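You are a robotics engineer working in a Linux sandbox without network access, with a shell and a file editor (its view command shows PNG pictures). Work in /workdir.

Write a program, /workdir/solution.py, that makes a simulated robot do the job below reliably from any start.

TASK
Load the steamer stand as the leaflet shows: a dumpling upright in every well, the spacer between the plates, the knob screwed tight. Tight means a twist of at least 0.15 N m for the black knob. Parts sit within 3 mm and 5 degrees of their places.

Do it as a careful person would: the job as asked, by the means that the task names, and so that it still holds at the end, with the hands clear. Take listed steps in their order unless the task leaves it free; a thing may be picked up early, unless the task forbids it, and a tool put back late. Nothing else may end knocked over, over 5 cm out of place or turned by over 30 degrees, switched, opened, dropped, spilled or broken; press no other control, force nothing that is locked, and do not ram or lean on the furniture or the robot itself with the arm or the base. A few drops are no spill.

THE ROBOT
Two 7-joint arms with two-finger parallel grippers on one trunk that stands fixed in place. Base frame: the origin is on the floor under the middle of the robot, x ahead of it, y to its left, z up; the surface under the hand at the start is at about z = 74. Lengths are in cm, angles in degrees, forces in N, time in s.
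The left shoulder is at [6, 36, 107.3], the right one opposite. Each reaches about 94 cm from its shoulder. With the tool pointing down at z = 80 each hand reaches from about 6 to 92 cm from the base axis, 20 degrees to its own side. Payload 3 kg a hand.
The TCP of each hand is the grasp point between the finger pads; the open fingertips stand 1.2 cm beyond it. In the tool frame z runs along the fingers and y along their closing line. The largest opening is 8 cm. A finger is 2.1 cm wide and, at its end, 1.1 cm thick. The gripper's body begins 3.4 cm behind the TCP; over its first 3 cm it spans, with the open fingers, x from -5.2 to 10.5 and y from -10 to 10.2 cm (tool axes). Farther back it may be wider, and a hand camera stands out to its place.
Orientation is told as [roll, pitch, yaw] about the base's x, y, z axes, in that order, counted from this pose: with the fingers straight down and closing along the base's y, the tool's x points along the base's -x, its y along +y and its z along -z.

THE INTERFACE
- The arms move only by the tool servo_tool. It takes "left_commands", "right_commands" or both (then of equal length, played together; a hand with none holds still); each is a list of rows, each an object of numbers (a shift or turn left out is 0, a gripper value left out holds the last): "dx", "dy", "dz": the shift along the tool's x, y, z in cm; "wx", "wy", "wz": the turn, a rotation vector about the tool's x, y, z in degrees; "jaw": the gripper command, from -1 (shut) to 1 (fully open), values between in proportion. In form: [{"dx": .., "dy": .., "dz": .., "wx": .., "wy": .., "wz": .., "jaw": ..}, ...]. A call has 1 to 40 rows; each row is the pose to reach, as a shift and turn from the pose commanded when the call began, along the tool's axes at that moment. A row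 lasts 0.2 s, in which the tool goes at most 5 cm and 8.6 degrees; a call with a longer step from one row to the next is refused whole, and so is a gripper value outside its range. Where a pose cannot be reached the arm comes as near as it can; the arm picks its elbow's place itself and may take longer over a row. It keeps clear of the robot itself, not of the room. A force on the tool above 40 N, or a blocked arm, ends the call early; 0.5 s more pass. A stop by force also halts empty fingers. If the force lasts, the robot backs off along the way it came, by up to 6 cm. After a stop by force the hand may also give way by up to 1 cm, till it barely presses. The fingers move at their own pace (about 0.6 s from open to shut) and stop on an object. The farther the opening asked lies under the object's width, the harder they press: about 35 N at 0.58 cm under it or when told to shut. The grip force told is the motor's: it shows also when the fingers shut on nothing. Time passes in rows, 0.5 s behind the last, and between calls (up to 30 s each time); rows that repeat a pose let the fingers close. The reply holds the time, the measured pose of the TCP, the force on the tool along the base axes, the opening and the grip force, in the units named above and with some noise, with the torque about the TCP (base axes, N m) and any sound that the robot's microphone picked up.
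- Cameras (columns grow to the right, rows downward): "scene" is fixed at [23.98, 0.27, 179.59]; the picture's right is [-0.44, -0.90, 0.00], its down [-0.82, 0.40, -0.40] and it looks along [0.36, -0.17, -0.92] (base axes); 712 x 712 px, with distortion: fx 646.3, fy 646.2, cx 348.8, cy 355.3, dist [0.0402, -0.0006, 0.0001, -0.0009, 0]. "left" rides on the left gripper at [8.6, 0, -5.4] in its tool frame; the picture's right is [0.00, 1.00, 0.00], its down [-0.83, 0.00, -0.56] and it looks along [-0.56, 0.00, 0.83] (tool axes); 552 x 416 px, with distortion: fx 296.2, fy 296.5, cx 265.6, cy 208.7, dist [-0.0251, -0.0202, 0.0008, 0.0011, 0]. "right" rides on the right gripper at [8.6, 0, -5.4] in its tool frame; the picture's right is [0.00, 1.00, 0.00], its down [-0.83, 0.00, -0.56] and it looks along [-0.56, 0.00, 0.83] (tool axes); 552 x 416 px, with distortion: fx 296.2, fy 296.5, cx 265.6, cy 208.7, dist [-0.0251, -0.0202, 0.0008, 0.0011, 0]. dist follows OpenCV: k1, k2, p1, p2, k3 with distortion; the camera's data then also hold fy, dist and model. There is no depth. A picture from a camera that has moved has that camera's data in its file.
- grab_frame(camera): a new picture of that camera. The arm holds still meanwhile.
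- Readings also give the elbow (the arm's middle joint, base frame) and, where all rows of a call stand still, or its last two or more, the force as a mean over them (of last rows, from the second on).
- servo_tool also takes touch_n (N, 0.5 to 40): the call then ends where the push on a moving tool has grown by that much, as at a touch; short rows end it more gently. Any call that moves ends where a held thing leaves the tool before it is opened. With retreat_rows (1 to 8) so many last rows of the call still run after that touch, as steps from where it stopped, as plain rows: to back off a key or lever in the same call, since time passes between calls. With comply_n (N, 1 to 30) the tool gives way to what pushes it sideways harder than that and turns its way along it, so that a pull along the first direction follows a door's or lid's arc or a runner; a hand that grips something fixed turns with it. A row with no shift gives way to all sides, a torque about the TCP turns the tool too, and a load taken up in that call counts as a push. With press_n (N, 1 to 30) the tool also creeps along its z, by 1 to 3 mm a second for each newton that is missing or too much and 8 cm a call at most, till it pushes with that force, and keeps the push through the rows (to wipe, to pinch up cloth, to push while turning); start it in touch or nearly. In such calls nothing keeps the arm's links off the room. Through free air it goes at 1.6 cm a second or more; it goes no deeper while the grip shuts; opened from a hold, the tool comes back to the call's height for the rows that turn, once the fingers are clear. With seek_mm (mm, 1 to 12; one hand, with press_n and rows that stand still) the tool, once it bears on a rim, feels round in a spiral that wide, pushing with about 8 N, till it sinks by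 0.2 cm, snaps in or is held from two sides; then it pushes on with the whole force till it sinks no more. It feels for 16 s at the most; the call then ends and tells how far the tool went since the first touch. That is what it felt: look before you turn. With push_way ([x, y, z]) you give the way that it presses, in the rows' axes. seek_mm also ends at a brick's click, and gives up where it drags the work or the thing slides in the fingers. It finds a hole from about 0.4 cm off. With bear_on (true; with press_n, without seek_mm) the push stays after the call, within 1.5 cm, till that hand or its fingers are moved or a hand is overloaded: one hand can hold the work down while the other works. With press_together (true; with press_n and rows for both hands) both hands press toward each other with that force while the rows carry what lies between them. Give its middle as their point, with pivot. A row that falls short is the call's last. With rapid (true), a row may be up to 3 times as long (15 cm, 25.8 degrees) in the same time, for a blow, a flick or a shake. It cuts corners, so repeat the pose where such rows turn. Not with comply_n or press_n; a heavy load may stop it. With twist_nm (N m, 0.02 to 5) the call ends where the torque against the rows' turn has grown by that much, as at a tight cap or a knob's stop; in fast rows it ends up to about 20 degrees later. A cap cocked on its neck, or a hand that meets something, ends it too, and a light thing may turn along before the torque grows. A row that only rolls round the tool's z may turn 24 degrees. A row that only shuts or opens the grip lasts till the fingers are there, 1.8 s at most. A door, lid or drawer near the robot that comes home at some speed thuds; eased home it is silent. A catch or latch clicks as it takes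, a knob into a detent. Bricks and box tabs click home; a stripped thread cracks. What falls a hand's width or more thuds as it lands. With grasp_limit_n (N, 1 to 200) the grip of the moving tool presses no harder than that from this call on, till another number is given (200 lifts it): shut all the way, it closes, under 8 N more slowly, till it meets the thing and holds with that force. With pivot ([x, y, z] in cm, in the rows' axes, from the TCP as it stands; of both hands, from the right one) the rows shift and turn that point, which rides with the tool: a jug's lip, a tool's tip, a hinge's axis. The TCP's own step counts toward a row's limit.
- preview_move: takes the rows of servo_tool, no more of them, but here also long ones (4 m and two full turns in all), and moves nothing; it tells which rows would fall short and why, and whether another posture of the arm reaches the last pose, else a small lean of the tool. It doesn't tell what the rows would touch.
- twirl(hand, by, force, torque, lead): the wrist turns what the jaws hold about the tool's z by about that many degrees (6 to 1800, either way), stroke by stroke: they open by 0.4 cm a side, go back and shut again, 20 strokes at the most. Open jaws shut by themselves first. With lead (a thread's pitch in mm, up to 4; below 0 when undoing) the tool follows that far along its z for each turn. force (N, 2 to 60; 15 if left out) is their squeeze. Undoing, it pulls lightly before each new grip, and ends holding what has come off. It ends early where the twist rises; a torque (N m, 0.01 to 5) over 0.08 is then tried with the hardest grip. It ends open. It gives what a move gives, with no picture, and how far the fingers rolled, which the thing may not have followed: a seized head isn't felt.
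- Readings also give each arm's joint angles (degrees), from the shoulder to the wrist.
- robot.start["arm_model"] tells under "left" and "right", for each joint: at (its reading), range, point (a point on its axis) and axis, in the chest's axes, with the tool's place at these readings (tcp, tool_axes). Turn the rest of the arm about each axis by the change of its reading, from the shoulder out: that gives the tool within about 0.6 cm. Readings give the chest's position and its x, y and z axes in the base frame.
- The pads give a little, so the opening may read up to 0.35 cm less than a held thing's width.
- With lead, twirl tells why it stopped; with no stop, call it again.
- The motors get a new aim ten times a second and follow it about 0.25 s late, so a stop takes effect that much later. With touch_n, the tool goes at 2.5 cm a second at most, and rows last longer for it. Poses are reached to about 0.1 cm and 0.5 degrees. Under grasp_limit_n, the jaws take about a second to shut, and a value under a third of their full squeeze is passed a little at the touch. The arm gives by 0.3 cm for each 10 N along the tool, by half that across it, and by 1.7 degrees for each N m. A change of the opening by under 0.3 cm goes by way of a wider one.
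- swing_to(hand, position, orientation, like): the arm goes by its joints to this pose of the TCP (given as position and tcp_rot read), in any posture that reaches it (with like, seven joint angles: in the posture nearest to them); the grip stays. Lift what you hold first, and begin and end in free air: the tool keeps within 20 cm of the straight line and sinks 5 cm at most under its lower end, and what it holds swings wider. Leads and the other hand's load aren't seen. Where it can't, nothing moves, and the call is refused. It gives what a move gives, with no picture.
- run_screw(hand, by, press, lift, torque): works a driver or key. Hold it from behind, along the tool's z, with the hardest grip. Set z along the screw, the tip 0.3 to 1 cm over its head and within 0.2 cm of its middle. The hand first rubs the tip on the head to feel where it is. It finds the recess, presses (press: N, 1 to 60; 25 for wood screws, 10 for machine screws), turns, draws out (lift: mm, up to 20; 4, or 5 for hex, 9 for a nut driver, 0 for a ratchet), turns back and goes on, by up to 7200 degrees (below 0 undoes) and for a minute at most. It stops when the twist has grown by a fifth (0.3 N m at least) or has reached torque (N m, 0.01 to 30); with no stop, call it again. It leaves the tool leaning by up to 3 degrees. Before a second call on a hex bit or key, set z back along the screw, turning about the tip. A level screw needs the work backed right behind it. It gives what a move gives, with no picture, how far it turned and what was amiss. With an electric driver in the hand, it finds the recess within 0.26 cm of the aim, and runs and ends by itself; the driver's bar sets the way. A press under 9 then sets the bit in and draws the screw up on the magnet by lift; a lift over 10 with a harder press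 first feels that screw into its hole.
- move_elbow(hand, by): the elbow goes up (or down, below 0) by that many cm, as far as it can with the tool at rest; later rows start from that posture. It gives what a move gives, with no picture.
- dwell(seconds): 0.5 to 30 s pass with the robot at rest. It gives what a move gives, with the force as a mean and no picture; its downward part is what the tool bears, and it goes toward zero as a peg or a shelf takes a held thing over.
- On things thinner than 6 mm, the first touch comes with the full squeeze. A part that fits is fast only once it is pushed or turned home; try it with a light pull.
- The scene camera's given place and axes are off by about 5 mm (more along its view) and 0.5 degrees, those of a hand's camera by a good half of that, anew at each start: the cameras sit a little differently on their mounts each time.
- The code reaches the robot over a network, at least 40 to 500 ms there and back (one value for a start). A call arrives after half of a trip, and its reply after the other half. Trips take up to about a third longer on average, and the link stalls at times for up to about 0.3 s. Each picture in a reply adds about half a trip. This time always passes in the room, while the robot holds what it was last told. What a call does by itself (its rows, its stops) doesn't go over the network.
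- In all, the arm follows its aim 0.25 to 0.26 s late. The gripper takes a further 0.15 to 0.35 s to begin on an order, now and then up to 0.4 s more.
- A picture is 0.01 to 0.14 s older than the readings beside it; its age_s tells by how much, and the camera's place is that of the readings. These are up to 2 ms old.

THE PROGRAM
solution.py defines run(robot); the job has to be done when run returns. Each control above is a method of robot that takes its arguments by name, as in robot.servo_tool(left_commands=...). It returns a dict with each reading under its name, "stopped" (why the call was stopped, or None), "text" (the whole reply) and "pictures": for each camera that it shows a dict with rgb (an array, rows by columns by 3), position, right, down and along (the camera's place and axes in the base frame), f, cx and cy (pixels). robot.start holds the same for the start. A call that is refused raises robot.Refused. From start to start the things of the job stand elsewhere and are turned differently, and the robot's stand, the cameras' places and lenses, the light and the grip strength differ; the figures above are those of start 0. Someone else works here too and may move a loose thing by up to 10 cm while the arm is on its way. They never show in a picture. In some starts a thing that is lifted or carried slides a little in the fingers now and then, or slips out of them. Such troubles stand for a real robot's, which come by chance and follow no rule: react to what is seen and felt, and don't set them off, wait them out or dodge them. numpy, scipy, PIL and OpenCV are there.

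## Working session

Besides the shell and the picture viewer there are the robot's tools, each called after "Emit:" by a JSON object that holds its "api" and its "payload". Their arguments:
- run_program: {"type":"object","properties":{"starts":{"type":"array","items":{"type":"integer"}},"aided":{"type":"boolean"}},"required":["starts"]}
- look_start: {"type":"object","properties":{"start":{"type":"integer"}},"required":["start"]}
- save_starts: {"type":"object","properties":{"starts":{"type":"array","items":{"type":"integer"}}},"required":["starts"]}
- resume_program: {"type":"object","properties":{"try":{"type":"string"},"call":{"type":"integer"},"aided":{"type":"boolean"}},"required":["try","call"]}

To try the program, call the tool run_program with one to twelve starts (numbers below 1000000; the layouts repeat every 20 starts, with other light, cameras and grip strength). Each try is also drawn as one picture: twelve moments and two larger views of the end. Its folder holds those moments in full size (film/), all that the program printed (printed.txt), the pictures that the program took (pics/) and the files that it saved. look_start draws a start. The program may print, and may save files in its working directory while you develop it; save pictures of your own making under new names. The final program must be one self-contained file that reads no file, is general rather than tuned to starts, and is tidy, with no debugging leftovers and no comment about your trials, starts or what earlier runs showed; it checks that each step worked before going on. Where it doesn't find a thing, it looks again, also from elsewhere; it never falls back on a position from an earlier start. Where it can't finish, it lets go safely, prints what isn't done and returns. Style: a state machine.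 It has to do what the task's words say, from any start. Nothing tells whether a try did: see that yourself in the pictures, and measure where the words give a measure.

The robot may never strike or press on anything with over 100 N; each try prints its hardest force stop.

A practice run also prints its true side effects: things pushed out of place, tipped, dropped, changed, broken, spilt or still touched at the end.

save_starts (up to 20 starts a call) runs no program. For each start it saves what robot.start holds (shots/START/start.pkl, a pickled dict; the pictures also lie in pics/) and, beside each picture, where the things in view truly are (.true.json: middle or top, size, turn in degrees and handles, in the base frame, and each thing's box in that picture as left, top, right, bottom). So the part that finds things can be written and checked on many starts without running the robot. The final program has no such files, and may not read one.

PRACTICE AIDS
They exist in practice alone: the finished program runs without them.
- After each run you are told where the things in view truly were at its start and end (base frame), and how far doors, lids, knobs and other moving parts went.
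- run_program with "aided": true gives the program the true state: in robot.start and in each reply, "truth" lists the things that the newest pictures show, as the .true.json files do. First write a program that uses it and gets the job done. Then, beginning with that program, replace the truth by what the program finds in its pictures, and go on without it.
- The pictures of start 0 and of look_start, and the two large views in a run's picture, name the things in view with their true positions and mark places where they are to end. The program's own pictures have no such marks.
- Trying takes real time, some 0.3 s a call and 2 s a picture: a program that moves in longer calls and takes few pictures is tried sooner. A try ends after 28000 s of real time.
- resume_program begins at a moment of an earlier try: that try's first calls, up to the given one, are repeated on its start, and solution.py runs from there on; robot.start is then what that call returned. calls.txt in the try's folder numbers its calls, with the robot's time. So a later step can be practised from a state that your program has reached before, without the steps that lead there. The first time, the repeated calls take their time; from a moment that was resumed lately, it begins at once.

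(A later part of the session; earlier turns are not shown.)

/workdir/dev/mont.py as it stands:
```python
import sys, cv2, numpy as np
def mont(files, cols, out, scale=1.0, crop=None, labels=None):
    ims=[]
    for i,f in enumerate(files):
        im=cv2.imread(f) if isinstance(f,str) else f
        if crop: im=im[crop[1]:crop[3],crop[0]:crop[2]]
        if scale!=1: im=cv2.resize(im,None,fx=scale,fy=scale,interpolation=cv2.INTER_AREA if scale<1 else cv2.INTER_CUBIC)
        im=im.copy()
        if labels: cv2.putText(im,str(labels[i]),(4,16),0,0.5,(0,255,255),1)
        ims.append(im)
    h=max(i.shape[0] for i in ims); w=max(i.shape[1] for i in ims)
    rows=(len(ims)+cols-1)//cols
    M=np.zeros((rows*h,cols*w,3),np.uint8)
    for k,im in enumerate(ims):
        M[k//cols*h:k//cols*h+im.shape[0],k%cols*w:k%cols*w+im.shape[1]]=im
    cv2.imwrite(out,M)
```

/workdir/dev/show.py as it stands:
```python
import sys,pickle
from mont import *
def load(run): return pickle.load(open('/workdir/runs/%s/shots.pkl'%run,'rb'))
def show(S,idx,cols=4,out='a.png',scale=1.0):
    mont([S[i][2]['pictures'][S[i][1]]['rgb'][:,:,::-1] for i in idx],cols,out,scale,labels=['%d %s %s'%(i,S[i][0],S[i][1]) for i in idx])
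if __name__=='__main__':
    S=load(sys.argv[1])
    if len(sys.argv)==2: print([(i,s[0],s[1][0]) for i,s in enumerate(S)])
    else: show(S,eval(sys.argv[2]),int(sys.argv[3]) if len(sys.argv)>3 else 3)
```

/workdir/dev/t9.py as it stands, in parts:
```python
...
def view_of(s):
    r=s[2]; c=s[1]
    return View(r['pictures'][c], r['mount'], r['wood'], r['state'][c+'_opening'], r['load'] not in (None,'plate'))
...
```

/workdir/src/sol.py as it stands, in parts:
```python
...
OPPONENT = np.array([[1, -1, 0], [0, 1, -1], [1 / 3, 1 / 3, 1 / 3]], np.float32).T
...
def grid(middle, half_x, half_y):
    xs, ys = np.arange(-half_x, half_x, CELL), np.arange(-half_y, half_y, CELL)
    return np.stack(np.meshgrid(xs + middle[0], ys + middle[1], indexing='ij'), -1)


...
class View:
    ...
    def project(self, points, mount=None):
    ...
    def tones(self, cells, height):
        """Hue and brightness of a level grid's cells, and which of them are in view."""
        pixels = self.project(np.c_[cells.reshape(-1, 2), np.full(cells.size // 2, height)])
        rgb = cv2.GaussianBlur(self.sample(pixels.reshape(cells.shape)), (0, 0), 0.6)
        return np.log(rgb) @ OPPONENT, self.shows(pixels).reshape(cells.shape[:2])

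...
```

```bash
cd /workdir/dev && for s in 1 5 12; do echo == $s; grep -E "LANDED|width|after|SETBACK" ../runs/026_start$s/log.txt | sed -e "s/{'name': '[a-z ]*', 'centre'://; s/'size': \[[^]]*\],//; s/'foot_top_z'.*}//; s/'//g" | awk '/LANDED/{printf "\n%s", $0; next} {$1=""; printf "%s", $0}' | cut -c1-170; echo; done
```

```text
== 1
 SETBACK the stand has moved calibrate
 160.6 LANDED knob  [77.0, 37.0, 76.4],  yaw: -90.0, tilt: 0,  from [77.5  37.5  75.03] width 3.11 after rise 3.11 after carry 3.11
 179.2 LANDED knob  [60.1, 38.4, 76.4],  yaw: -89.0, tilt: 0,  from [60.04 38.25 75.03] width 3.06 after rise 3.06 after carry 3.06
 197.8 LANDED knob  [63.6, 37.7, 76.5],  yaw: -104.0, tilt: 90,  from [60.04 38.25 75.03] width 3.36 after rise 3.36 after carry 3.36
 216.4 LANDED knob  [54.7, 38.4, 76.4],  yaw: -73.0, tilt: 0,  from [60.04 38.25 75.03] width 3.09 after rise 3.09 after carry 3.09
 235.8 LANDED knob  [56.6, 38.3, 76.5],  yaw: -91.0, tilt: 90,  from [60.04 38.25 75.03] width 3.4 after rise 3.4 after carry 3.4
 253.9 LANDED knob  [59.5, 31.2, 76.5],  yaw: 91.0, tilt: 90,  from [60.04 38.25 75.03] width 3.4 after rise 3.4 after carry 3.31
 273.5 LANDED knob  [61.6, 31.6, 76.5],  yaw: 108.0, tilt: 90,  from [60.04 38.25 75.03] width 3.41 SETBACK the left hand did not get through: stopped in row 7 (left hand
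 292.6 LANDED spacer  [77.0, -14.0, 76.1],  yaw: -90.0, tilt: 0,  from [ 77.   -14.25  75.03] width 2.1 after rise 2.1 after carry 2.1
 312.5 LANDED spacer  [70.3, -0.8, 76.1],  yaw: -89.0, tilt: 0,  from [70.04 -0.75 75.03] width 2.17 SETBACK the right hand did not get through: stopped in row 8 (right h
 328.4 LANDED spacer  [70.1, -0.6, 76.1],  yaw: -91.0, tilt: 0,  from [70.3 -0.8 76.1] width 2.18 after rise 2.18 after carry 2.18
 348.1 LANDED spacer  [71.5, 0.2, 76.1],  yaw: -90.0, tilt: 0,  from [70.04 -0.75 75.03] width 2.13 after rise 2.13 after carry 2.13
 367.9 LANDED spacer  [70.4, -0.8, 76.1],  yaw: -90.0, tilt: 0,  from [70.04 -0.75 75.03] width 2.16 after rise 2.13 after carry 2.13
 387.0 LANDED spacer  [69.0, -1.8, 76.1],  yaw: -98.0, tilt: 0,  from [70.04 -0.75 75.03] width 2.19 after rise 2.14 after carry 2.14
 407.5 LANDED spacer  [69.9, -0.9, 76.1],  yaw: -101.0, tilt: 0,  from [70.04 -0.75 75.03] width 2.18 after rise 2.18 after carry 2.18

== 5

 138.2 LANDED knob  [80.9, 41.8, 76.4],  yaw: -15.0, tilt: 0,  from [81.75 42.5  75.03] width 3.11 after rise 3.07 after carry 3.07
 155.8 LANDED knob  [68.6, 33.0, 76.4],  yaw: -23.0, tilt: 0,  from [68.73 33.   75.03] width 3.08 after rise 3.08 after carry 3.08
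 173.0 LANDED knob  [64.8, 34.2, 76.5],  yaw: -111.0, tilt: 90,  from [68.73 33.   75.03] width 3.33 after rise 3.33 after carry 3.33
 190.5 LANDED knob  [65.7, 26.6, 76.5],  yaw: 71.0, tilt: 90,  from [68.73 33.   75.03] width 3.02 after rise 3.02 after carry 3.02
 207.3 LANDED knob  [67.7, 33.3, 76.5],  yaw: 73.0, tilt: 90,  from [68.73 33.   75.03] width 3.02 after rise 2.96 after carry 2.96
 224.3 LANDED knob  [68.8, 32.9, 76.5],  yaw: 75.0, tilt: 90,  from [68.73 33.   75.03] width 3.3 after rise 3.3 after carry 3.3
 241.4 LANDED knob  [68.8, 32.8, 76.5],  yaw: 78.0, tilt: 90,  from [68.73 33.   75.03] width 3.51 after rise 3.51 after carry 3.51
 264.2 LANDED spacer  [81.0, -7.1, 76.1],  yaw: 76.0, tilt: 0,  from [81.5  -6.75 75.03] width 0.04 after rise 0.04 after carry 0.04
 282.9 LANDED spacer  [81.8, -7.2, 76.1],  yaw: 83.0, tilt: 0,  from [81.  -7.1 76.1] width 0.0 after rise 0.0 after carry 0.0
 302.3 LANDED spacer  [82.0, -7.5, 76.1],  yaw: 90.0, tilt: 0,  from [81.8 -7.2 76.1] width 0.01 after rise 0.01 after carry 0.01
 320.9 LANDED spacer  [82.0, -7.2, 76.1],  yaw: 84.0, tilt: 0,  from [82.  -7.5 76.1] width 0.02 after rise 0.02 after carry 0.02
 339.9 LANDED spacer  [82.0, -7.2, 76.1],  yaw: 84.0, tilt: 0,  from [82.  -7.2 76.1] width 0.02 after rise 0.02 after carry 0.02
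 359.4 LANDED spacer  [82.1, -7.4, 76.1],  yaw: 90.0, tilt: 0,  from [82.  -7.2 76.1] width 0.0 after rise 0.0 after carry 0.0
 379.0 LANDED spacer  [82.1, -7.4, 76.1],  yaw: 90.0, tilt: 0,  from [82.1 -7.4 76.1] width 0.0 after rise 0.0 after carry 0.0

== 12

 141.7 LANDED knob  [77.0, 37.0, 76.4],  yaw: -90.0, tilt: 0,  from [77.25 37.25 75.04] width 3.1 after rise 3.1 after carry 3.1
 160.4 LANDED knob  [61.5, 29.1, 76.4],  yaw: -90.0, tilt: 0,  from [61.53 29.25 75.04] width 3.04 after rise 3.04 after carry 3.04
 178.1 LANDED knob  [64.8, 30.1, 76.5],  yaw: -78.0, tilt: 90,  from [61.53 29.25 75.04] width 3.23 after rise 3.23 after carry 3.23
 196.9 LANDED knob  [54.3, 27.9, 76.5],  yaw: -75.0, tilt: 90,  from [61.53 29.25 75.04] width 3.64 after rise 3.64 after carry 3.64
 215.7 LANDED knob  [56.7, 36.6, 76.5],  yaw: 121.0, tilt: 90,  from [61.53 29.25 75.04] width 3.04 after rise 3.04 after carry 3.04
 233.2 LANDED knob  [65.2, 30.8, 76.4],  yaw: 172.0, tilt: 63,  from [61.53 29.25 75.04] width 3.0 after rise 3.0 after carry 3.0
 250.9 LANDED knob  [57.3, 27.7, 76.4],  yaw: 34.0, tilt: 180,  from [61.53 29.25 75.04] width 3.0 after rise 3.0 after carry 3.0
 273.9 LANDED spacer  [77.0, -14.0, 76.1],  yaw: -90.0, tilt: 0,  from [ 77.25 -14.    75.04] width 2.14 after rise 2.14 after carry 2.14
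 292.9 LANDED spacer  [71.3, -9.8, 76.1],  yaw: -90.0, tilt: 0,  from [71.53 -9.75 75.04] width 2.17 after rise 2.17 after carry 2.17
 311.9 LANDED spacer  [71.5, -9.8, 76.1],  yaw: -90.0, tilt: 0,  from [71.53 -9.75 75.04] width 2.15 after rise 2.15 after carry 2.15
 330.9 LANDED spacer  [69.8, -11.3, 76.1],  yaw: -92.0, tilt: 0,  from [71.53 -9.75 75.04] width 2.13 after rise 2.13 after carry 2.13
 350.4 LANDED spacer  [72.8, -8.8, 76.1],  yaw: -97.0, tilt: 0,  from [71.53 -9.75 75.04] width 2.05 after rise 2.05 after carry 2.05
 369.6 LANDED spacer  [71.7, -9.7, 76.1],  yaw: -97.0, tilt: 0,  from [71.53 -9.75 75.04] width 2.14 after rise 2.14 after carry 2.14
 388.9 LANDED spacer  [71.7, -9.5, 76.1],  yaw: -98.0, tilt: 0,  from [71.53 -9.75 75.04] width 2.15 after rise 2.15 after carry 2.15
```

```bash
cd /workdir/dev && cat > t11.py <<'E'
from t9 import *
from mont import mont
def knob_sets():
    for run in ('026_start1','026_start5','026_start12'):
        S=load(run); idx=[i for i,s in enumerate(S) if s[0].endswith('look') and s[0].count('/')==0]
        k=0
        while k+3<len(idx):
            i=idx[k]; c=S[i][1]; tcp=np.array(S[i+3][2]['state'][c+'_position'])
            if tcp[2]>78: k+=1; continue
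            name='knob' if c=='left' else 'spacer'
            t=[t for t in S[i+1][2]['truth'] if t['name'].endswith(name)][0]
            yield run,i,name,t,[view_of(S[i+j]) for j in (1,2,3)],[S[i+j] for j in (1,2,3)]
            k+=4
if __name__=='__main__':
    ims=[];lab=[]
    for run,i,name,t,V,s in knob_sets():
        if name=='knob' and (run.endswith('12') or (run.endswith('5') and t['tilt']==90 and len(ims)<8)):
            for v,ss in list(zip(V,s))[1:]:
                u=v.project(np.array([t['centre']]))[0].astype(int); im=np.pad(ss[2]['pictures'][ss[1]]['rgb'][:,:,::-1],((100,100),(100,100),(0,0)))
                ims.append(np.uint8(np.clip(im[u[1]+20:u[1]+180,u[0]+20:u[0]+180]*1.6,0,255))); lab.append('%s %d t%d'%(run[9:],i,t['tilt']))
    mont(ims,6,'a.png',1.7,labels=lab)
E
python t11.py
```

```text
(no output)
```

View /workdir/dev/a.png

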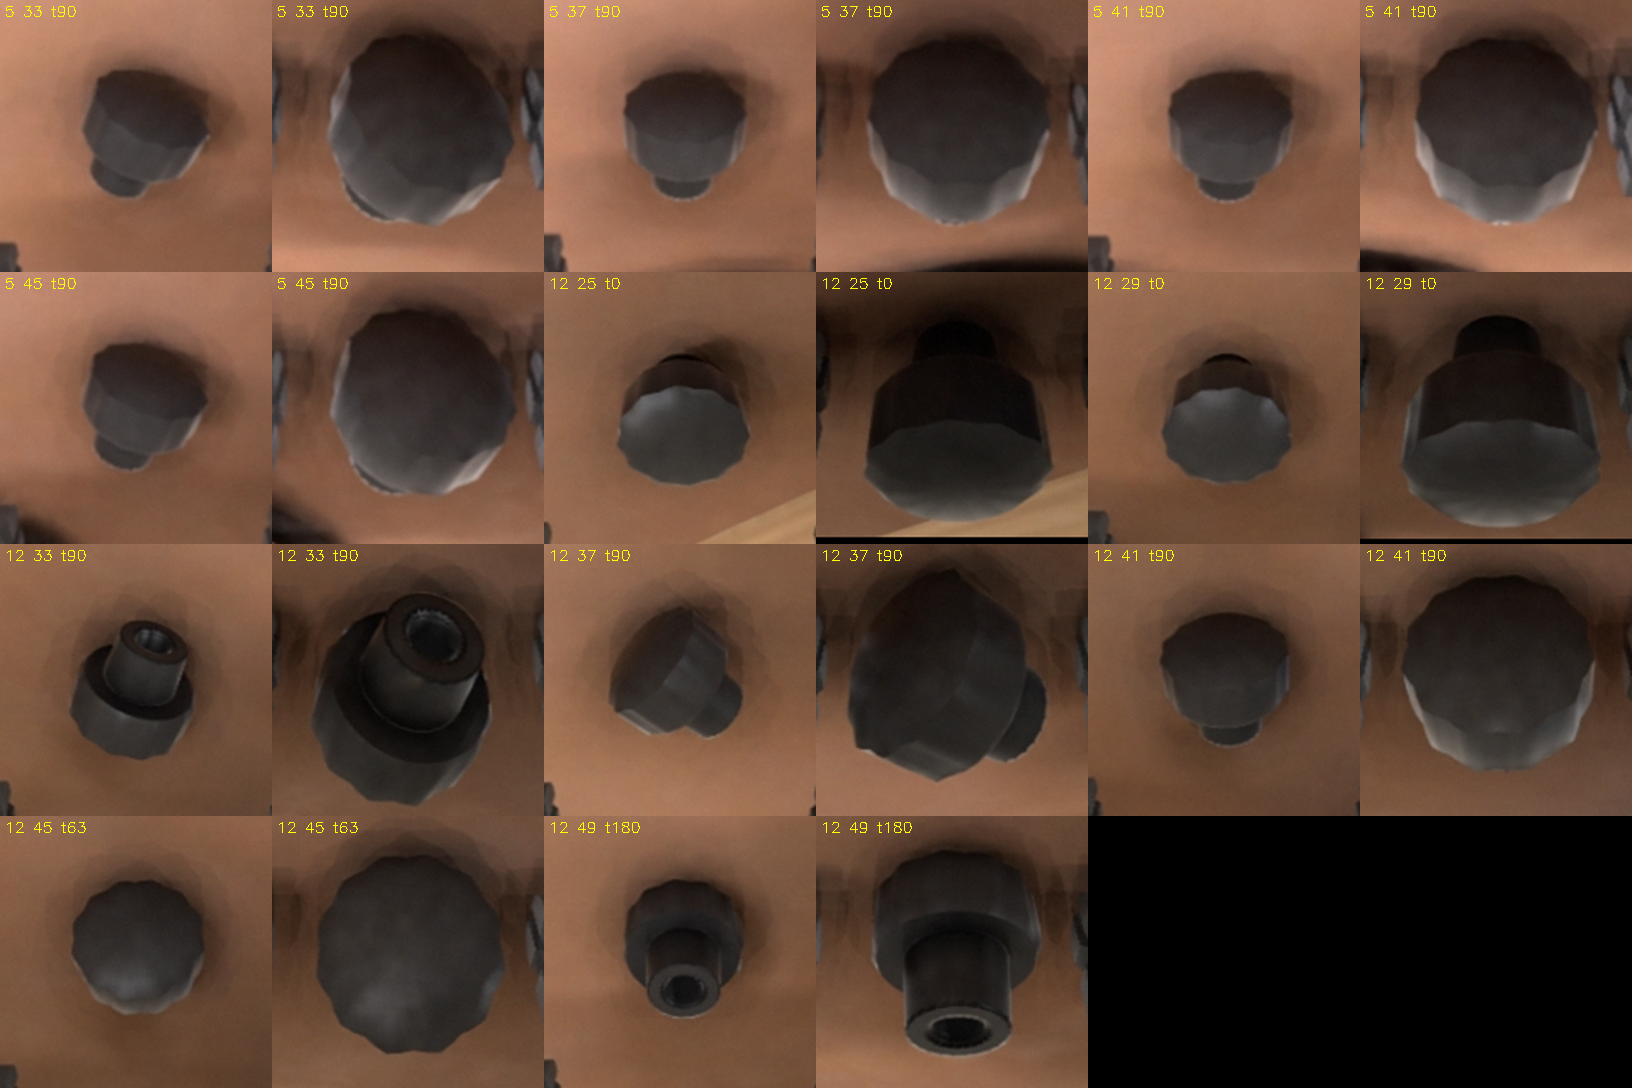

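```bash
cd /workdir/dev && cat > t12.py <<'E'
from t9 import *
from mont import mont
ims=[];lab=[]
for run in sorted(glob.glob('../runs/023_start*')+glob.glob('../runs/018_start*')):
    run=run.split('/')[-1]; S=load(run)
    idx=[i for i,s in enumerate(S) if s[0].startswith('check_wells/view_stack')]
    if not idx: continue
    for i in (idx[1],idx[-2]):
        s=S[i]; T=s[2]['truth']; pl=[t for t in T if t['name'].endswith('plate')]; pl=max(pl,key=lambda t:t['centre'][2])
        c=np.array(pl['centre']); z=c[2]-1.8+1.7; v=view_of(s)
        cells=grid(c,10,10); tones,seen=v.tones(cells,z); r=np.linalg.norm(cells-c[:2],axis=2)
        med=np.median(tones[(r<7.5)&seen],0); d=tones-med
        warm=d[...,0]+d[...,1]
        rgb=np.exp(tones@np.linalg.inv(OPPONENT))[:,:,::-1]
        im=np.hstack([np.uint8(np.clip(rgb,0,255)),cv2.applyColorMap(np.uint8(np.clip(128+d[...,1]*800,0,255)),cv2.COLORMAP_JET),cv2.applyColorMap(np.uint8(np.clip(128+d[...,0]*800,0,255)),cv2.COLORMAP_JET)])
        ims.append(im); lab.append(run[4:])
mont(ims,4,'a.png',1.7,labels=lab)
E
python t12.py
```

```text
(no output)
```

View /workdir/dev/a.png

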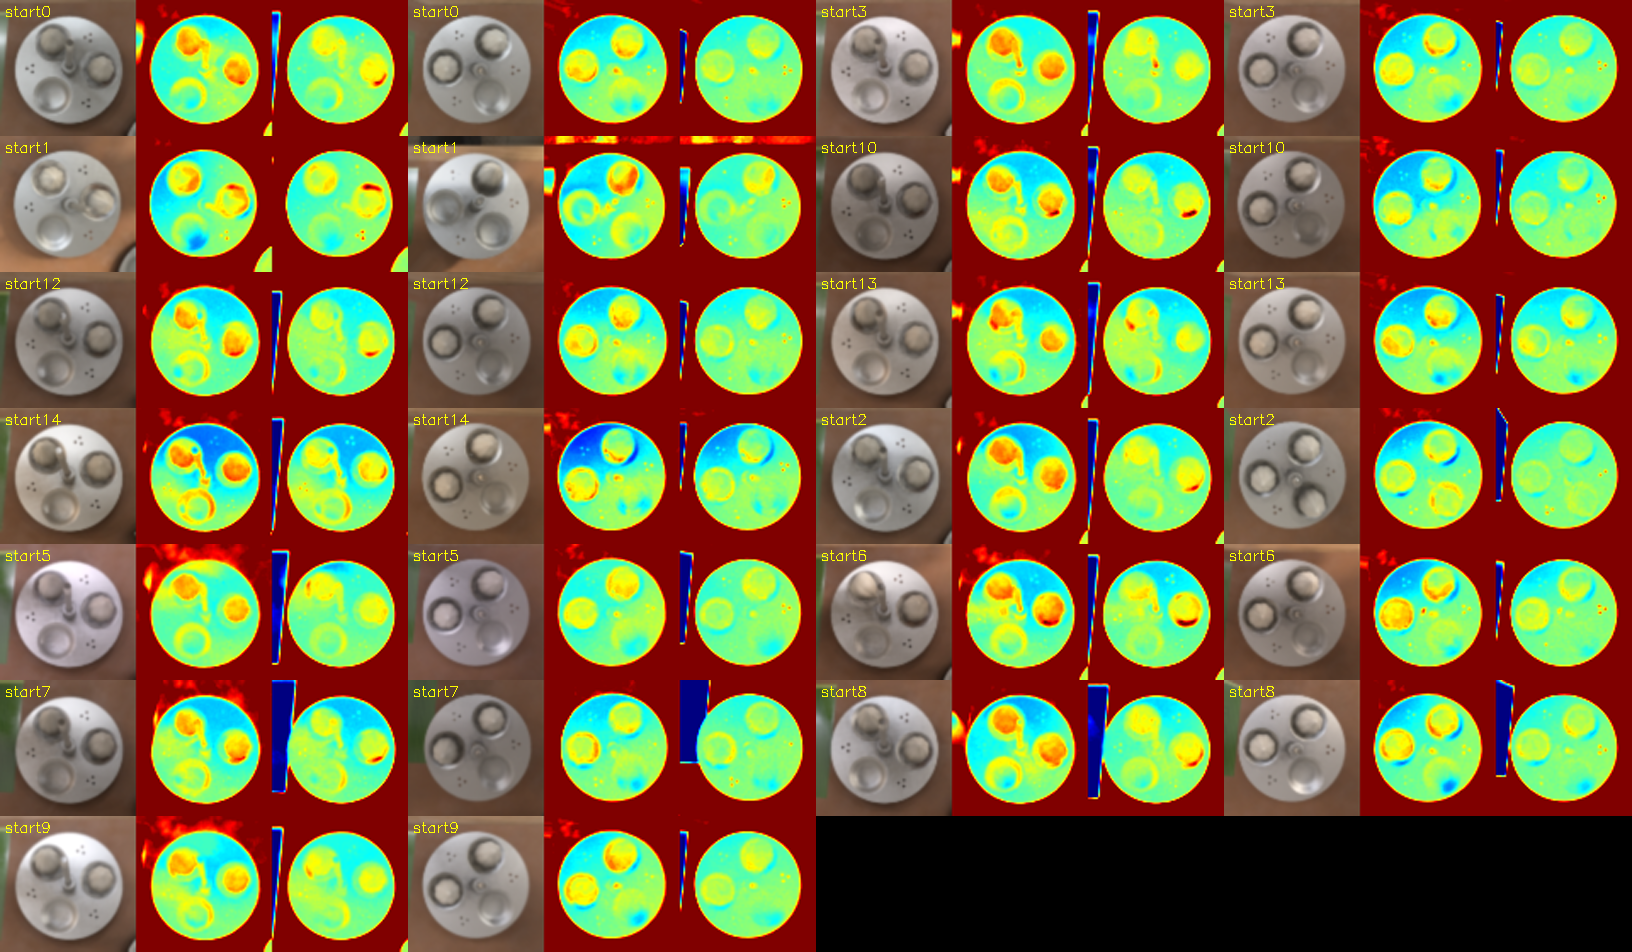

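```bash
cd /workdir/src; wc -l *; cat p1_model.py p2_vision.py
```

```text
     6 build.sh
    73 harness.py
   152 p1_model.py
   211 p2_vision.py
   167 p3_arm.py
   665 p4_job.py
  1195 sol.py
   108 vis0.py
    38 x_drop.py
  2615 total
"""Loads the steamer stand in the leaflet's order: lower plate, three dumplings, spacer,
upper plate staggered by 60 degrees, three dumplings, knob.

Lengths are in cm, angles in degrees and forces in N. A pose is [x, y, z, yaw, pitch, roll]
of the middle of a part's underside; a plate has a well toward its yaw. A hand's attitude is
its yaw and its tilt about the closing line; with a positive tilt the wrist leans toward the yaw.
"""
from contextlib import suppress
from dataclasses import dataclass, field, replace

import cv2
import numpy as np
from scipy import ndimage
from scipy.spatial.transform import Rotation

UP = np.array([0.0, 0.0, 1.0])
FLAT = np.array([1.0, 1.0, 0.0])

# Heights over the board that the stand is on.
TABLE_GUESS = 74.5
TIER_SEATS = (2.2, 8.0)
SPACER_SEAT = 5.8
SPACER_RELEASE = 7.7
KNOB_SEAT = 11.6
KNOB_GRIP = 14.0
STUD_TOP = 12.8
TRAVEL = 17.5
PARKED = 28

WELL_CIRCLE = 4.6
WELL_FLOOR = 0.3
STAGGER = 60
STROKE = 260
SEATED_NM = 0.09
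TIGHT_NM = (0.22, 0.19, 0.17)  # asked for in successive goes; all lie over the leaflet's 0.15
STRETCH_LIMIT = 70.5
NEUTRAL_POSTURE = [0, 10, 0, 115, 0, 55]
MAX_SETBACKS = 25
MAX_STEPS = 140


class Setback(Exception):
    """A step did not work out; its state is tried again after a fresh look."""


def first(options, complaint):
    for option in options:
        return option
    raise Setback(complaint)


# ---------------------------------------------------------------- geometry

def heading(angle):
    return np.array([np.cos(np.radians(angle)), np.sin(np.radians(angle)), 0.0])


def bearing(vector):
    return np.degrees(np.arctan2(vector[1], vector[0]))


def span(a, b):
    """The level distance between two places."""
    return np.hypot(a[0] - b[0], a[1] - b[1])


def wrap(angle, period=360):
    return (angle + period / 2) % period - period / 2


def attitude(yaw, tilt, roll=0.0):
    """The tool's axes, as columns in the base frame."""
    return Rotation.from_euler('xyz', [roll, tilt, yaw], degrees=True).as_matrix() @ np.diag([-1.0, 1.0, -1.0])


def upright(place, yaw=0.0):
    return np.r_[place[:3], yaw, 0.0, 0.0]


def turn_of(pose):
    return Rotation.from_euler('zyx', pose[3:6], degrees=True)


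def placed(points, pose):
    return turn_of(pose).apply(points) + pose[:3]


def solid(*profile, at=(0, 0, 0)):
    """Points on a convex solid of revolution, given by (radius, height) pairs."""
    circle = np.array([heading(angle) for angle in range(0, 360, 5)])
    return np.vstack([circle * radius + UP * height for radius, height in profile]) + at


def laid_down(points, waist, lean):
    """A solid that has fallen over toward x, its waist over the origin."""
    points = Rotation.from_euler('y', lean, degrees=True).apply(points - UP * waist)
    return points - UP * points[:, 2].min()


def balls(size, height, circle=0.0, count=1):
    """Spheres [x, y, z, radius] in a ring; they stand in for a thing when moves are planned."""
    return np.array([np.r_[heading(360 * k / count) * circle + UP * height, size] for k in range(count)])


# ---------------------------------------------------------------- the parts

@dataclass(frozen=True, eq=False)
class Kind:
    name: str
    colour: str      # its class in View.colours
    radius: float
    waist: float     # the height at which it is widest
    shape: tuple     # convex pieces whose outlines show in a picture
    body: np.ndarray
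    width: float     # between the pads
    gape: float      # the opening for taking it
    squeeze: float
    fingertips: float  # the height that the fingers reach down to
    tilts: tuple     # of the hand, best first

    def grip_height(self, tilt):
        tilt = np.radians(tilt)
        return self.fingertips + 1.2 * np.cos(tilt) + 1.05 * abs(np.sin(tilt))


WELLS = tuple(solid((2.84, 1.3), at=WELL_CIRCLE * heading(a)) for a in (0, 120, 240))
VENTS = tuple(solid((0.18, 1.25), at=out * heading(a) + side * heading(a + 90))
              for a in (60, 180, 300) for out, side in ((6.25, 0), (5.425, 0.476), (5.425, -0.476)))

STAND = Kind('stand', 'grey', 5.8, 0.3, (solid((5.79, 0.33)),),
             np.vstack([balls(0.8, 0, 5, 16)] + [balls(0.4, z) for z in np.arange(12.4, 1, -0.5)]),
             0.8, 3.0, 200, 12.0, (0, -10, -20, 15))
PLATE = Kind('plate', 'grey', 8.0, 1.3, (solid((8.0, 1.25)),) + WELLS + VENTS,
             np.vstack([balls(0.7, 0.6, 7.3, 30), balls(0.7, 0.6, 5, 15), balls(1.2, 2.6)]),
             2.0, 4.0, 200, 1.6, (0, -8, -14, -20, 15, 30, 45))
DUMPLING = Kind('dumpling', 'pale', 1.85, 1.4,
                (solid((1.0, 0), (1.6, 0.45), (1.83, 0.95), (1.86, 1.35), (1.68, 1.95), (1.2, 2.6), (0.1, 3.9)),),
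                np.vstack([balls(1.9, 1.4), balls(0.8, 3.1)]),
                3.55, 6.0, 6, 0.5, (0, 8, -8, 15, -15, 22, -20, 30, 45))
IN_WELL = replace(DUMPLING, fingertips=1.15)  # the fingers stay over the well's rim
TOPPLED = replace(DUMPLING, shape=(laid_down(DUMPLING.shape[0], DUMPLING.waist, 124),), fingertips=0.4)
SPACER = Kind('spacer', 'brass', 1.1, 1.1,
              (solid((1.07, 0), (1.07, 2.2)), solid((1.07, 2.2)), solid((0.45, 2.2))),
              balls(1.5, 1.1), 2.1, 4.2, 12, 1.0, (0, -8, -14, -20, 15, 25))
KNOB = Kind('knob', 'dark', 1.6, 1.9, (solid((1.55, 1.25), (1.55, 2.55), (0.8, 2.85)),),
            balls(1.8, 1.7), 3.05, 5.0, 200, 0.9, (0, -8, -14, -20, 15, 30))

# The lower plate goes down with the hand leaning, so that the rod passes between palm and camera.
ROD_TILT = 52
# To stand a toppled dumpling up: the hand's yaw from the way its tip points, the tilts at taking and at letting go.
RIGHTING_GRIPS = ((180, -24, 54), (180, -20, 54), (0, 52, -24), (0, 45, -24),
                  (180, -10, 54), (180, 0, 54), (0, 20, -24), (0, 0, -24))


# ---------------------------------------------------------------- vision

CELL = 0.25
OPPONENT = np.array([[1, -1, 0], [0, 1, -1], [1 / 3, 1 / 3, 1 / 3]], np.float32).T
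# Log red/green and green/blue ratios, counted from those of the wooden board.
HUES = {'wood': (0, 0), 'grey': (-0.29, -0.23), 'leaf': (-0.6, 0.33), 'sheen': (-0.47, 0.03),
        'brass': (0.05, 0.62), 'blue': (-0.75, -0.55)}
MOUNT_SLACK = (0.3, 0.3, 0.5, 0.3, 0.3, 0.3)
ON_BOARD = (1, 1, 0, 0, 0, 0)


def grid(middle, half_x, half_y):
    xs, ys = np.arange(-half_x, half_x, CELL), np.arange(-half_y, half_y, CELL)
    return np.stack(np.meshgrid(xs + middle[0], ys + middle[1], indexing='ij'), -1)


def ring_mean(mask, inner, outer):
    """The share of a ring round each cell of a grid that the mask covers."""
    cells = int(outer / CELL)
    distance = np.hypot(*np.ogrid[-cells:cells + 1, -cells:cells + 1]) * CELL
    kernel = ((distance >= inner) & (distance <= outer)).astype(np.float32)
    return cv2.filter2D(mask.astype(np.float32), -1, kernel / kernel.sum(), borderType=cv2.BORDER_CONSTANT)


class View:
    """A hand camera's picture. The mount is the shift and turn by which the camera sits off its given place."""

    def __init__(self, picture, mount, wood, opening, loaded):
        u, _, vt = np.linalg.svd(np.c_[picture['right'], picture['down'], picture['along']])
        self.lens, self.mount, self.wood = picture, mount, wood
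        self.place, self.axes = np.array(picture['position']), u @ vt
        self.rgb = cv2.GaussianBlur(picture['rgb'].astype(np.float32), (0, 0), 0.7) + 4
        self.opening, self.loaded = opening, loaded

    def project(self, points, mount=None):
        mount = self.mount if mount is None else mount
        seen = (points - self.place) @ self.axes - mount[:3]
        seen = seen @ Rotation.from_rotvec(mount[3:], degrees=True).as_matrix()
        x, y = (seen[:, :2] / np.maximum(seen[:, 2:], 0.1)).T
        k1, k2, p1, p2 = self.lens['dist'][:4]
        rr = np.minimum(x * x + y * y, 1.6)
        gain = 1 + k1 * rr + k2 * rr * rr
        return np.c_[(x * gain + 2 * p1 * x * y + p2 * (rr + 2 * x * x)) * self.lens['f'] + self.lens['cx'],
                     (y * gain + 2 * p2 * x * y + p1 * (rr + 2 * y * y)) * self.lens['fy'] + self.lens['cy']]

    def scale(self, kind, pose):
        """Pixels per cm at a part."""
        return self.lens['f'] / np.linalg.norm(pose[:3] + UP * kind.waist - self.place)

    def shows(self, pixels):
        """Which pixels lie in the picture and are hidden neither by the fingers nor by their load."""
        rows, columns = self.rgb.shape[:2]
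        u, v = pixels.T
        aside, down = abs(u - self.lens['cx']) / self.lens['f'], (v - self.lens['cy']) / self.lens['fy']
        hidden = (down > 0.24) & (aside > 0.042 * self.opening - 0.02)
        if self.loaded:
            hidden |= (down > 0.1) & (aside < 0.25)
        return (u > 3) & (u < columns - 4) & (v > 3) & (v < rows - 4) & ~hidden

    def sample(self, pixels):
        return cv2.remap(self.rgb, pixels.astype(np.float32), None, cv2.INTER_LINEAR,
                         borderMode=cv2.BORDER_REPLICATE)

    def tones(self, cells, height):
        """Hue and brightness of a level grid's cells, and which of them are in view."""
        pixels = self.project(np.c_[cells.reshape(-1, 2), np.full(cells.size // 2, height)])
        rgb = cv2.GaussianBlur(self.sample(pixels.reshape(cells.shape)), (0, 0), 0.6)
        return np.log(rgb) @ OPPONENT, self.shows(pixels).reshape(cells.shape[:2])

    def wood_tone(self, cells, height):
        tones, seen = self.tones(cells, height)
        brown = tones[seen & (tones[..., 0] > 0.18) & (tones[..., 1] > 0.08)]
        if len(brown) < 1000:
            raise Setback('the board is not in view')
        tone = np.median(brown, 0)
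        for _ in range(5):
            tone = np.median(brown[np.linalg.norm(brown[:, :2] - tone[:2], axis=1) < 0.12], 0)
        return tone

    def colours(self, cells, height):
        tones, seen = self.tones(cells, height)
        tones = tones - self.wood
        nearest = np.argmin([np.hypot(tones[..., 0] - a, tones[..., 1] - b) for a, b in HUES.values()], axis=0)
        masks = {name: seen & (nearest == k) for k, name in enumerate(HUES)}
        dark = tones[..., 2] < -0.15
        return dict(masks, seen=seen, dark=masks['grey'] & dark, pale=masks['grey'] & ~dark,
                    ground=masks['wood'] | masks['leaf'] | masks['sheen'])

    def spots(self, kind, cells, height):
        """Where something of this kind's colour and size may stand at that height: (score, place), best first."""
        masks = self.colours(cells, height + kind.waist)
        large = kind.radius > 3
        inside = (0.6 * kind.radius * large, 0.94 * kind.radius)
        around = (kind.radius + 0.3, kind.radius + 1.6) if large else (kind.radius + 0.7, kind.radius + 1.7)
        score = (ring_mean(masks[kind.colour], *inside) / np.maximum(ring_mean(masks['seen'], *inside), 0.6)
                 * ring_mean(masks['ground'], *around) / np.maximum(ring_mean(masks['seen'], *around), 0.5))
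        score = cv2.GaussianBlur(score, (0, 0), 1)
        peaks = (score > 0.45) & (score == ndimage.maximum_filter(score, int(2 * kind.radius / CELL)))
        found = [(score[i, j], np.r_[cells[i, j], height]) for i, j in zip(*np.nonzero(peaks))]
        return sorted(found, key=lambda spot: -spot[0])

    def outline(self, shape, pose, mount):
        """Points of the shape on its pieces' outlines in view: points, pixels, normals, the pieces' sizes."""
        found = []
        for piece in shape:
            pixels = self.project(placed(piece, pose), mount)
            hull = cv2.convexHull(pixels.astype(np.float32), returnPoints=False)[:, 0]
            sides = np.linalg.norm(pixels[hull] - pixels[np.roll(hull, 1)], axis=1)
            length, count = max(sides.sum(), 1e-3), int(np.clip(sides.sum() / 5, 8, 90))
            marks = (np.arange(count) + 0.5) * length / count
            here, ahead, behind = (
                np.array([np.interp(marks + shift, np.cumsum(sides), column, period=length)
                          for column in np.c_[piece, pixels][hull].T]).T for shift in (0, 1, -1))
            normals = (ahead - behind)[:, [4, 3]] * [1, -1]
            normals /= np.maximum(np.linalg.norm(normals, axis=1, keepdims=True), 1e-9)
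            found.append(np.c_[here, normals, np.full(count, length / 7)])
        found = np.vstack(found)
        found = found[self.shows(found[:, 3:5])]
        return found[:, :3], found[:, 3:5], found[:, 5:7], found[:, 7]

    def edges(self, pixels, normals, reach):
        """The clearest edge within reach along each normal: its pixel and a weight from 0 to 1."""
        limit = np.ceil(reach.max()) + 1
        steps = np.arange(-limit, limit + 0.1, 0.5)
        tones = self.sample(pixels[:, None] + normals[:, None] * steps[:, None])
        tones = tones @ OPPONENT / tones.mean((1, 2), keepdims=True)
        slope = np.linalg.norm((tones[:, 2:] - tones[:, :-2]) * [2, 2, 1], axis=2)
        before, peak, after = slope[:, :-2], slope[:, 1:-1], slope[:, 2:]
        away = steps[2:-2] / reach[:, None]
        merit = peak * (1 - 0.6 * away ** 2) * ((peak >= before) & (peak >= after) & (abs(away) <= 1))
        best = np.arange(len(pixels)), merit.argmax(1)
        offset = steps[2:-2][best[1]] + 0.25 * (before - after)[best] / np.minimum((before - 2 * peak + after)[best], -1e-6)
        found = merit[best] > 0
        return pixels + normals * (offset * found)[:, None], np.clip(peak[best] / 0.08 - 0.15, 0, 1) * found


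def fit(views, shape, pose, slack, reaches, mount_slack=(0,) * 6):
    """Draws a shape's outlines onto the edges in the views.

    The slacks tell how far pose and mount may be off, 0 fixing a value; the reaches, in pixels, how
    far edges are sought in each round. Returns pose, mount and the share of the outline that lies on
    edges in the worst view.
    """
    prior, state = np.r_[pose, np.zeros(6)], np.r_[pose, views[0].mount]
    slack = np.r_[slack, mount_slack].astype(float)
    free = slack > 0
    nudges = np.diag(slack)[free]

    def misses(marks, values):
        return [((view.project(placed(points, values[:6]), values[6:]) - edge) * normals).sum(1)
                for view, points, normals, edge, _ in marks]

    for reach in reaches:
        marks = []
        for view in views:
            points, pixels, normals, size = view.outline(shape, state[:6], state[6:])
            if len(points) < 8:
                return state[:6], state[6:], 0.0
            marks.append((view, points, normals, *view.edges(pixels, normals, np.clip(size, 1.5, reach))))
        weight = np.concatenate([mark[4] for mark in marks])
        miss = np.concatenate(misses(marks, state))
        slopes = np.array([np.concatenate(misses(marks, state + nudge / 100)) - miss for nudge in nudges]).T * 100
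        step = np.zeros(len(nudges))
        for _ in range(8):
            trusted = slopes.T * weight / (1 + ((miss + slopes @ step) * 5 / reach) ** 2)
            step = -np.linalg.solve(trusted @ slopes + 0.3 * np.eye(len(step)),
                                    trusted @ miss + 0.3 * (state - prior)[free] / slack[free])
        state = state + step @ nudges
    score = min(np.mean((abs(miss) < 0.6 * reaches[-1]) & (mark[4] > 0.2))
                for miss, mark in zip(misses(marks, state), marks))
    return state[:6], state[6:], score


def measure(view, kind, pose, slack=ON_BOARD, doubt=0.8):
    """A part's pose and the fit's score, from a guess that is good to about `doubt` cm."""
    scale = view.scale(kind, pose)
    fine = max(2.0, 0.13 * scale) if kind.radius < 3 else 2.0
    reaches = (max(doubt * scale, fine), max(doubt * scale / 2, fine), fine, fine)
    if kind is not PLATE:
        pose, _, score = fit([view], kind.shape, pose, slack, reaches)
        return pose, score
    pose, _, rim = fit([view], kind.shape[:1], pose, slack, reaches)
    turnable = np.maximum(slack, [0, 0, 0, 10, 0, 0])
    tries = [fit([view], WELLS + VENTS, pose + [0, 0, 0, turn, 0, 0], (0, 0, 0, 10, 0, 0), (6, 3, 2))
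             for turn in (0, *range(-60, 60, 8))]
    pose, _, score = fit([view], kind.shape, max(tries, key=lambda t: t[2])[0], turnable, (3, 2, 2))
    return pose, min(rim, score + 0.2)


def misfit(views, kind, pose):
    """How far, as a root mean square in cm, a part's outlines lie from the edges in the views."""
    squares = []
    for view in views:
        scale = view.scale(kind, pose)
        _, pixels, normals, _ = view.outline(kind.shape, pose, view.mount)
        if len(pixels) < 8:
            return np.inf
        edges, weights = view.edges(pixels, normals, np.full(len(pixels), max(0.5 * scale, 3)))
        misses = np.minimum(abs(((edges - pixels) * normals).sum(1)) / scale, 0.4)
        squares.append(np.mean(np.where(weights > 0.2, misses, 0.4) ** 2))
    return np.sqrt(np.mean(squares))


def toppled_pose(views, place):
    """The pose of a dumpling that fits the views clearly better lying than standing, else None."""
    standing = fit(views, DUMPLING.shape, upright(place), ON_BOARD, (10, 6, 4, 4))[0]
    lying = min((fit(views, TOPPLED.shape, upright(standing, yaw), (1, 1, 0, 30, 0, 0), (10, 6, 4))[0]
                 for yaw in range(0, 360, 30)), key=lambda pose: misfit(views, TOPPLED, pose))
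    return lying if misfit(views, TOPPLED, lying) < 0.87 * misfit(views, DUMPLING, standing) else None
```

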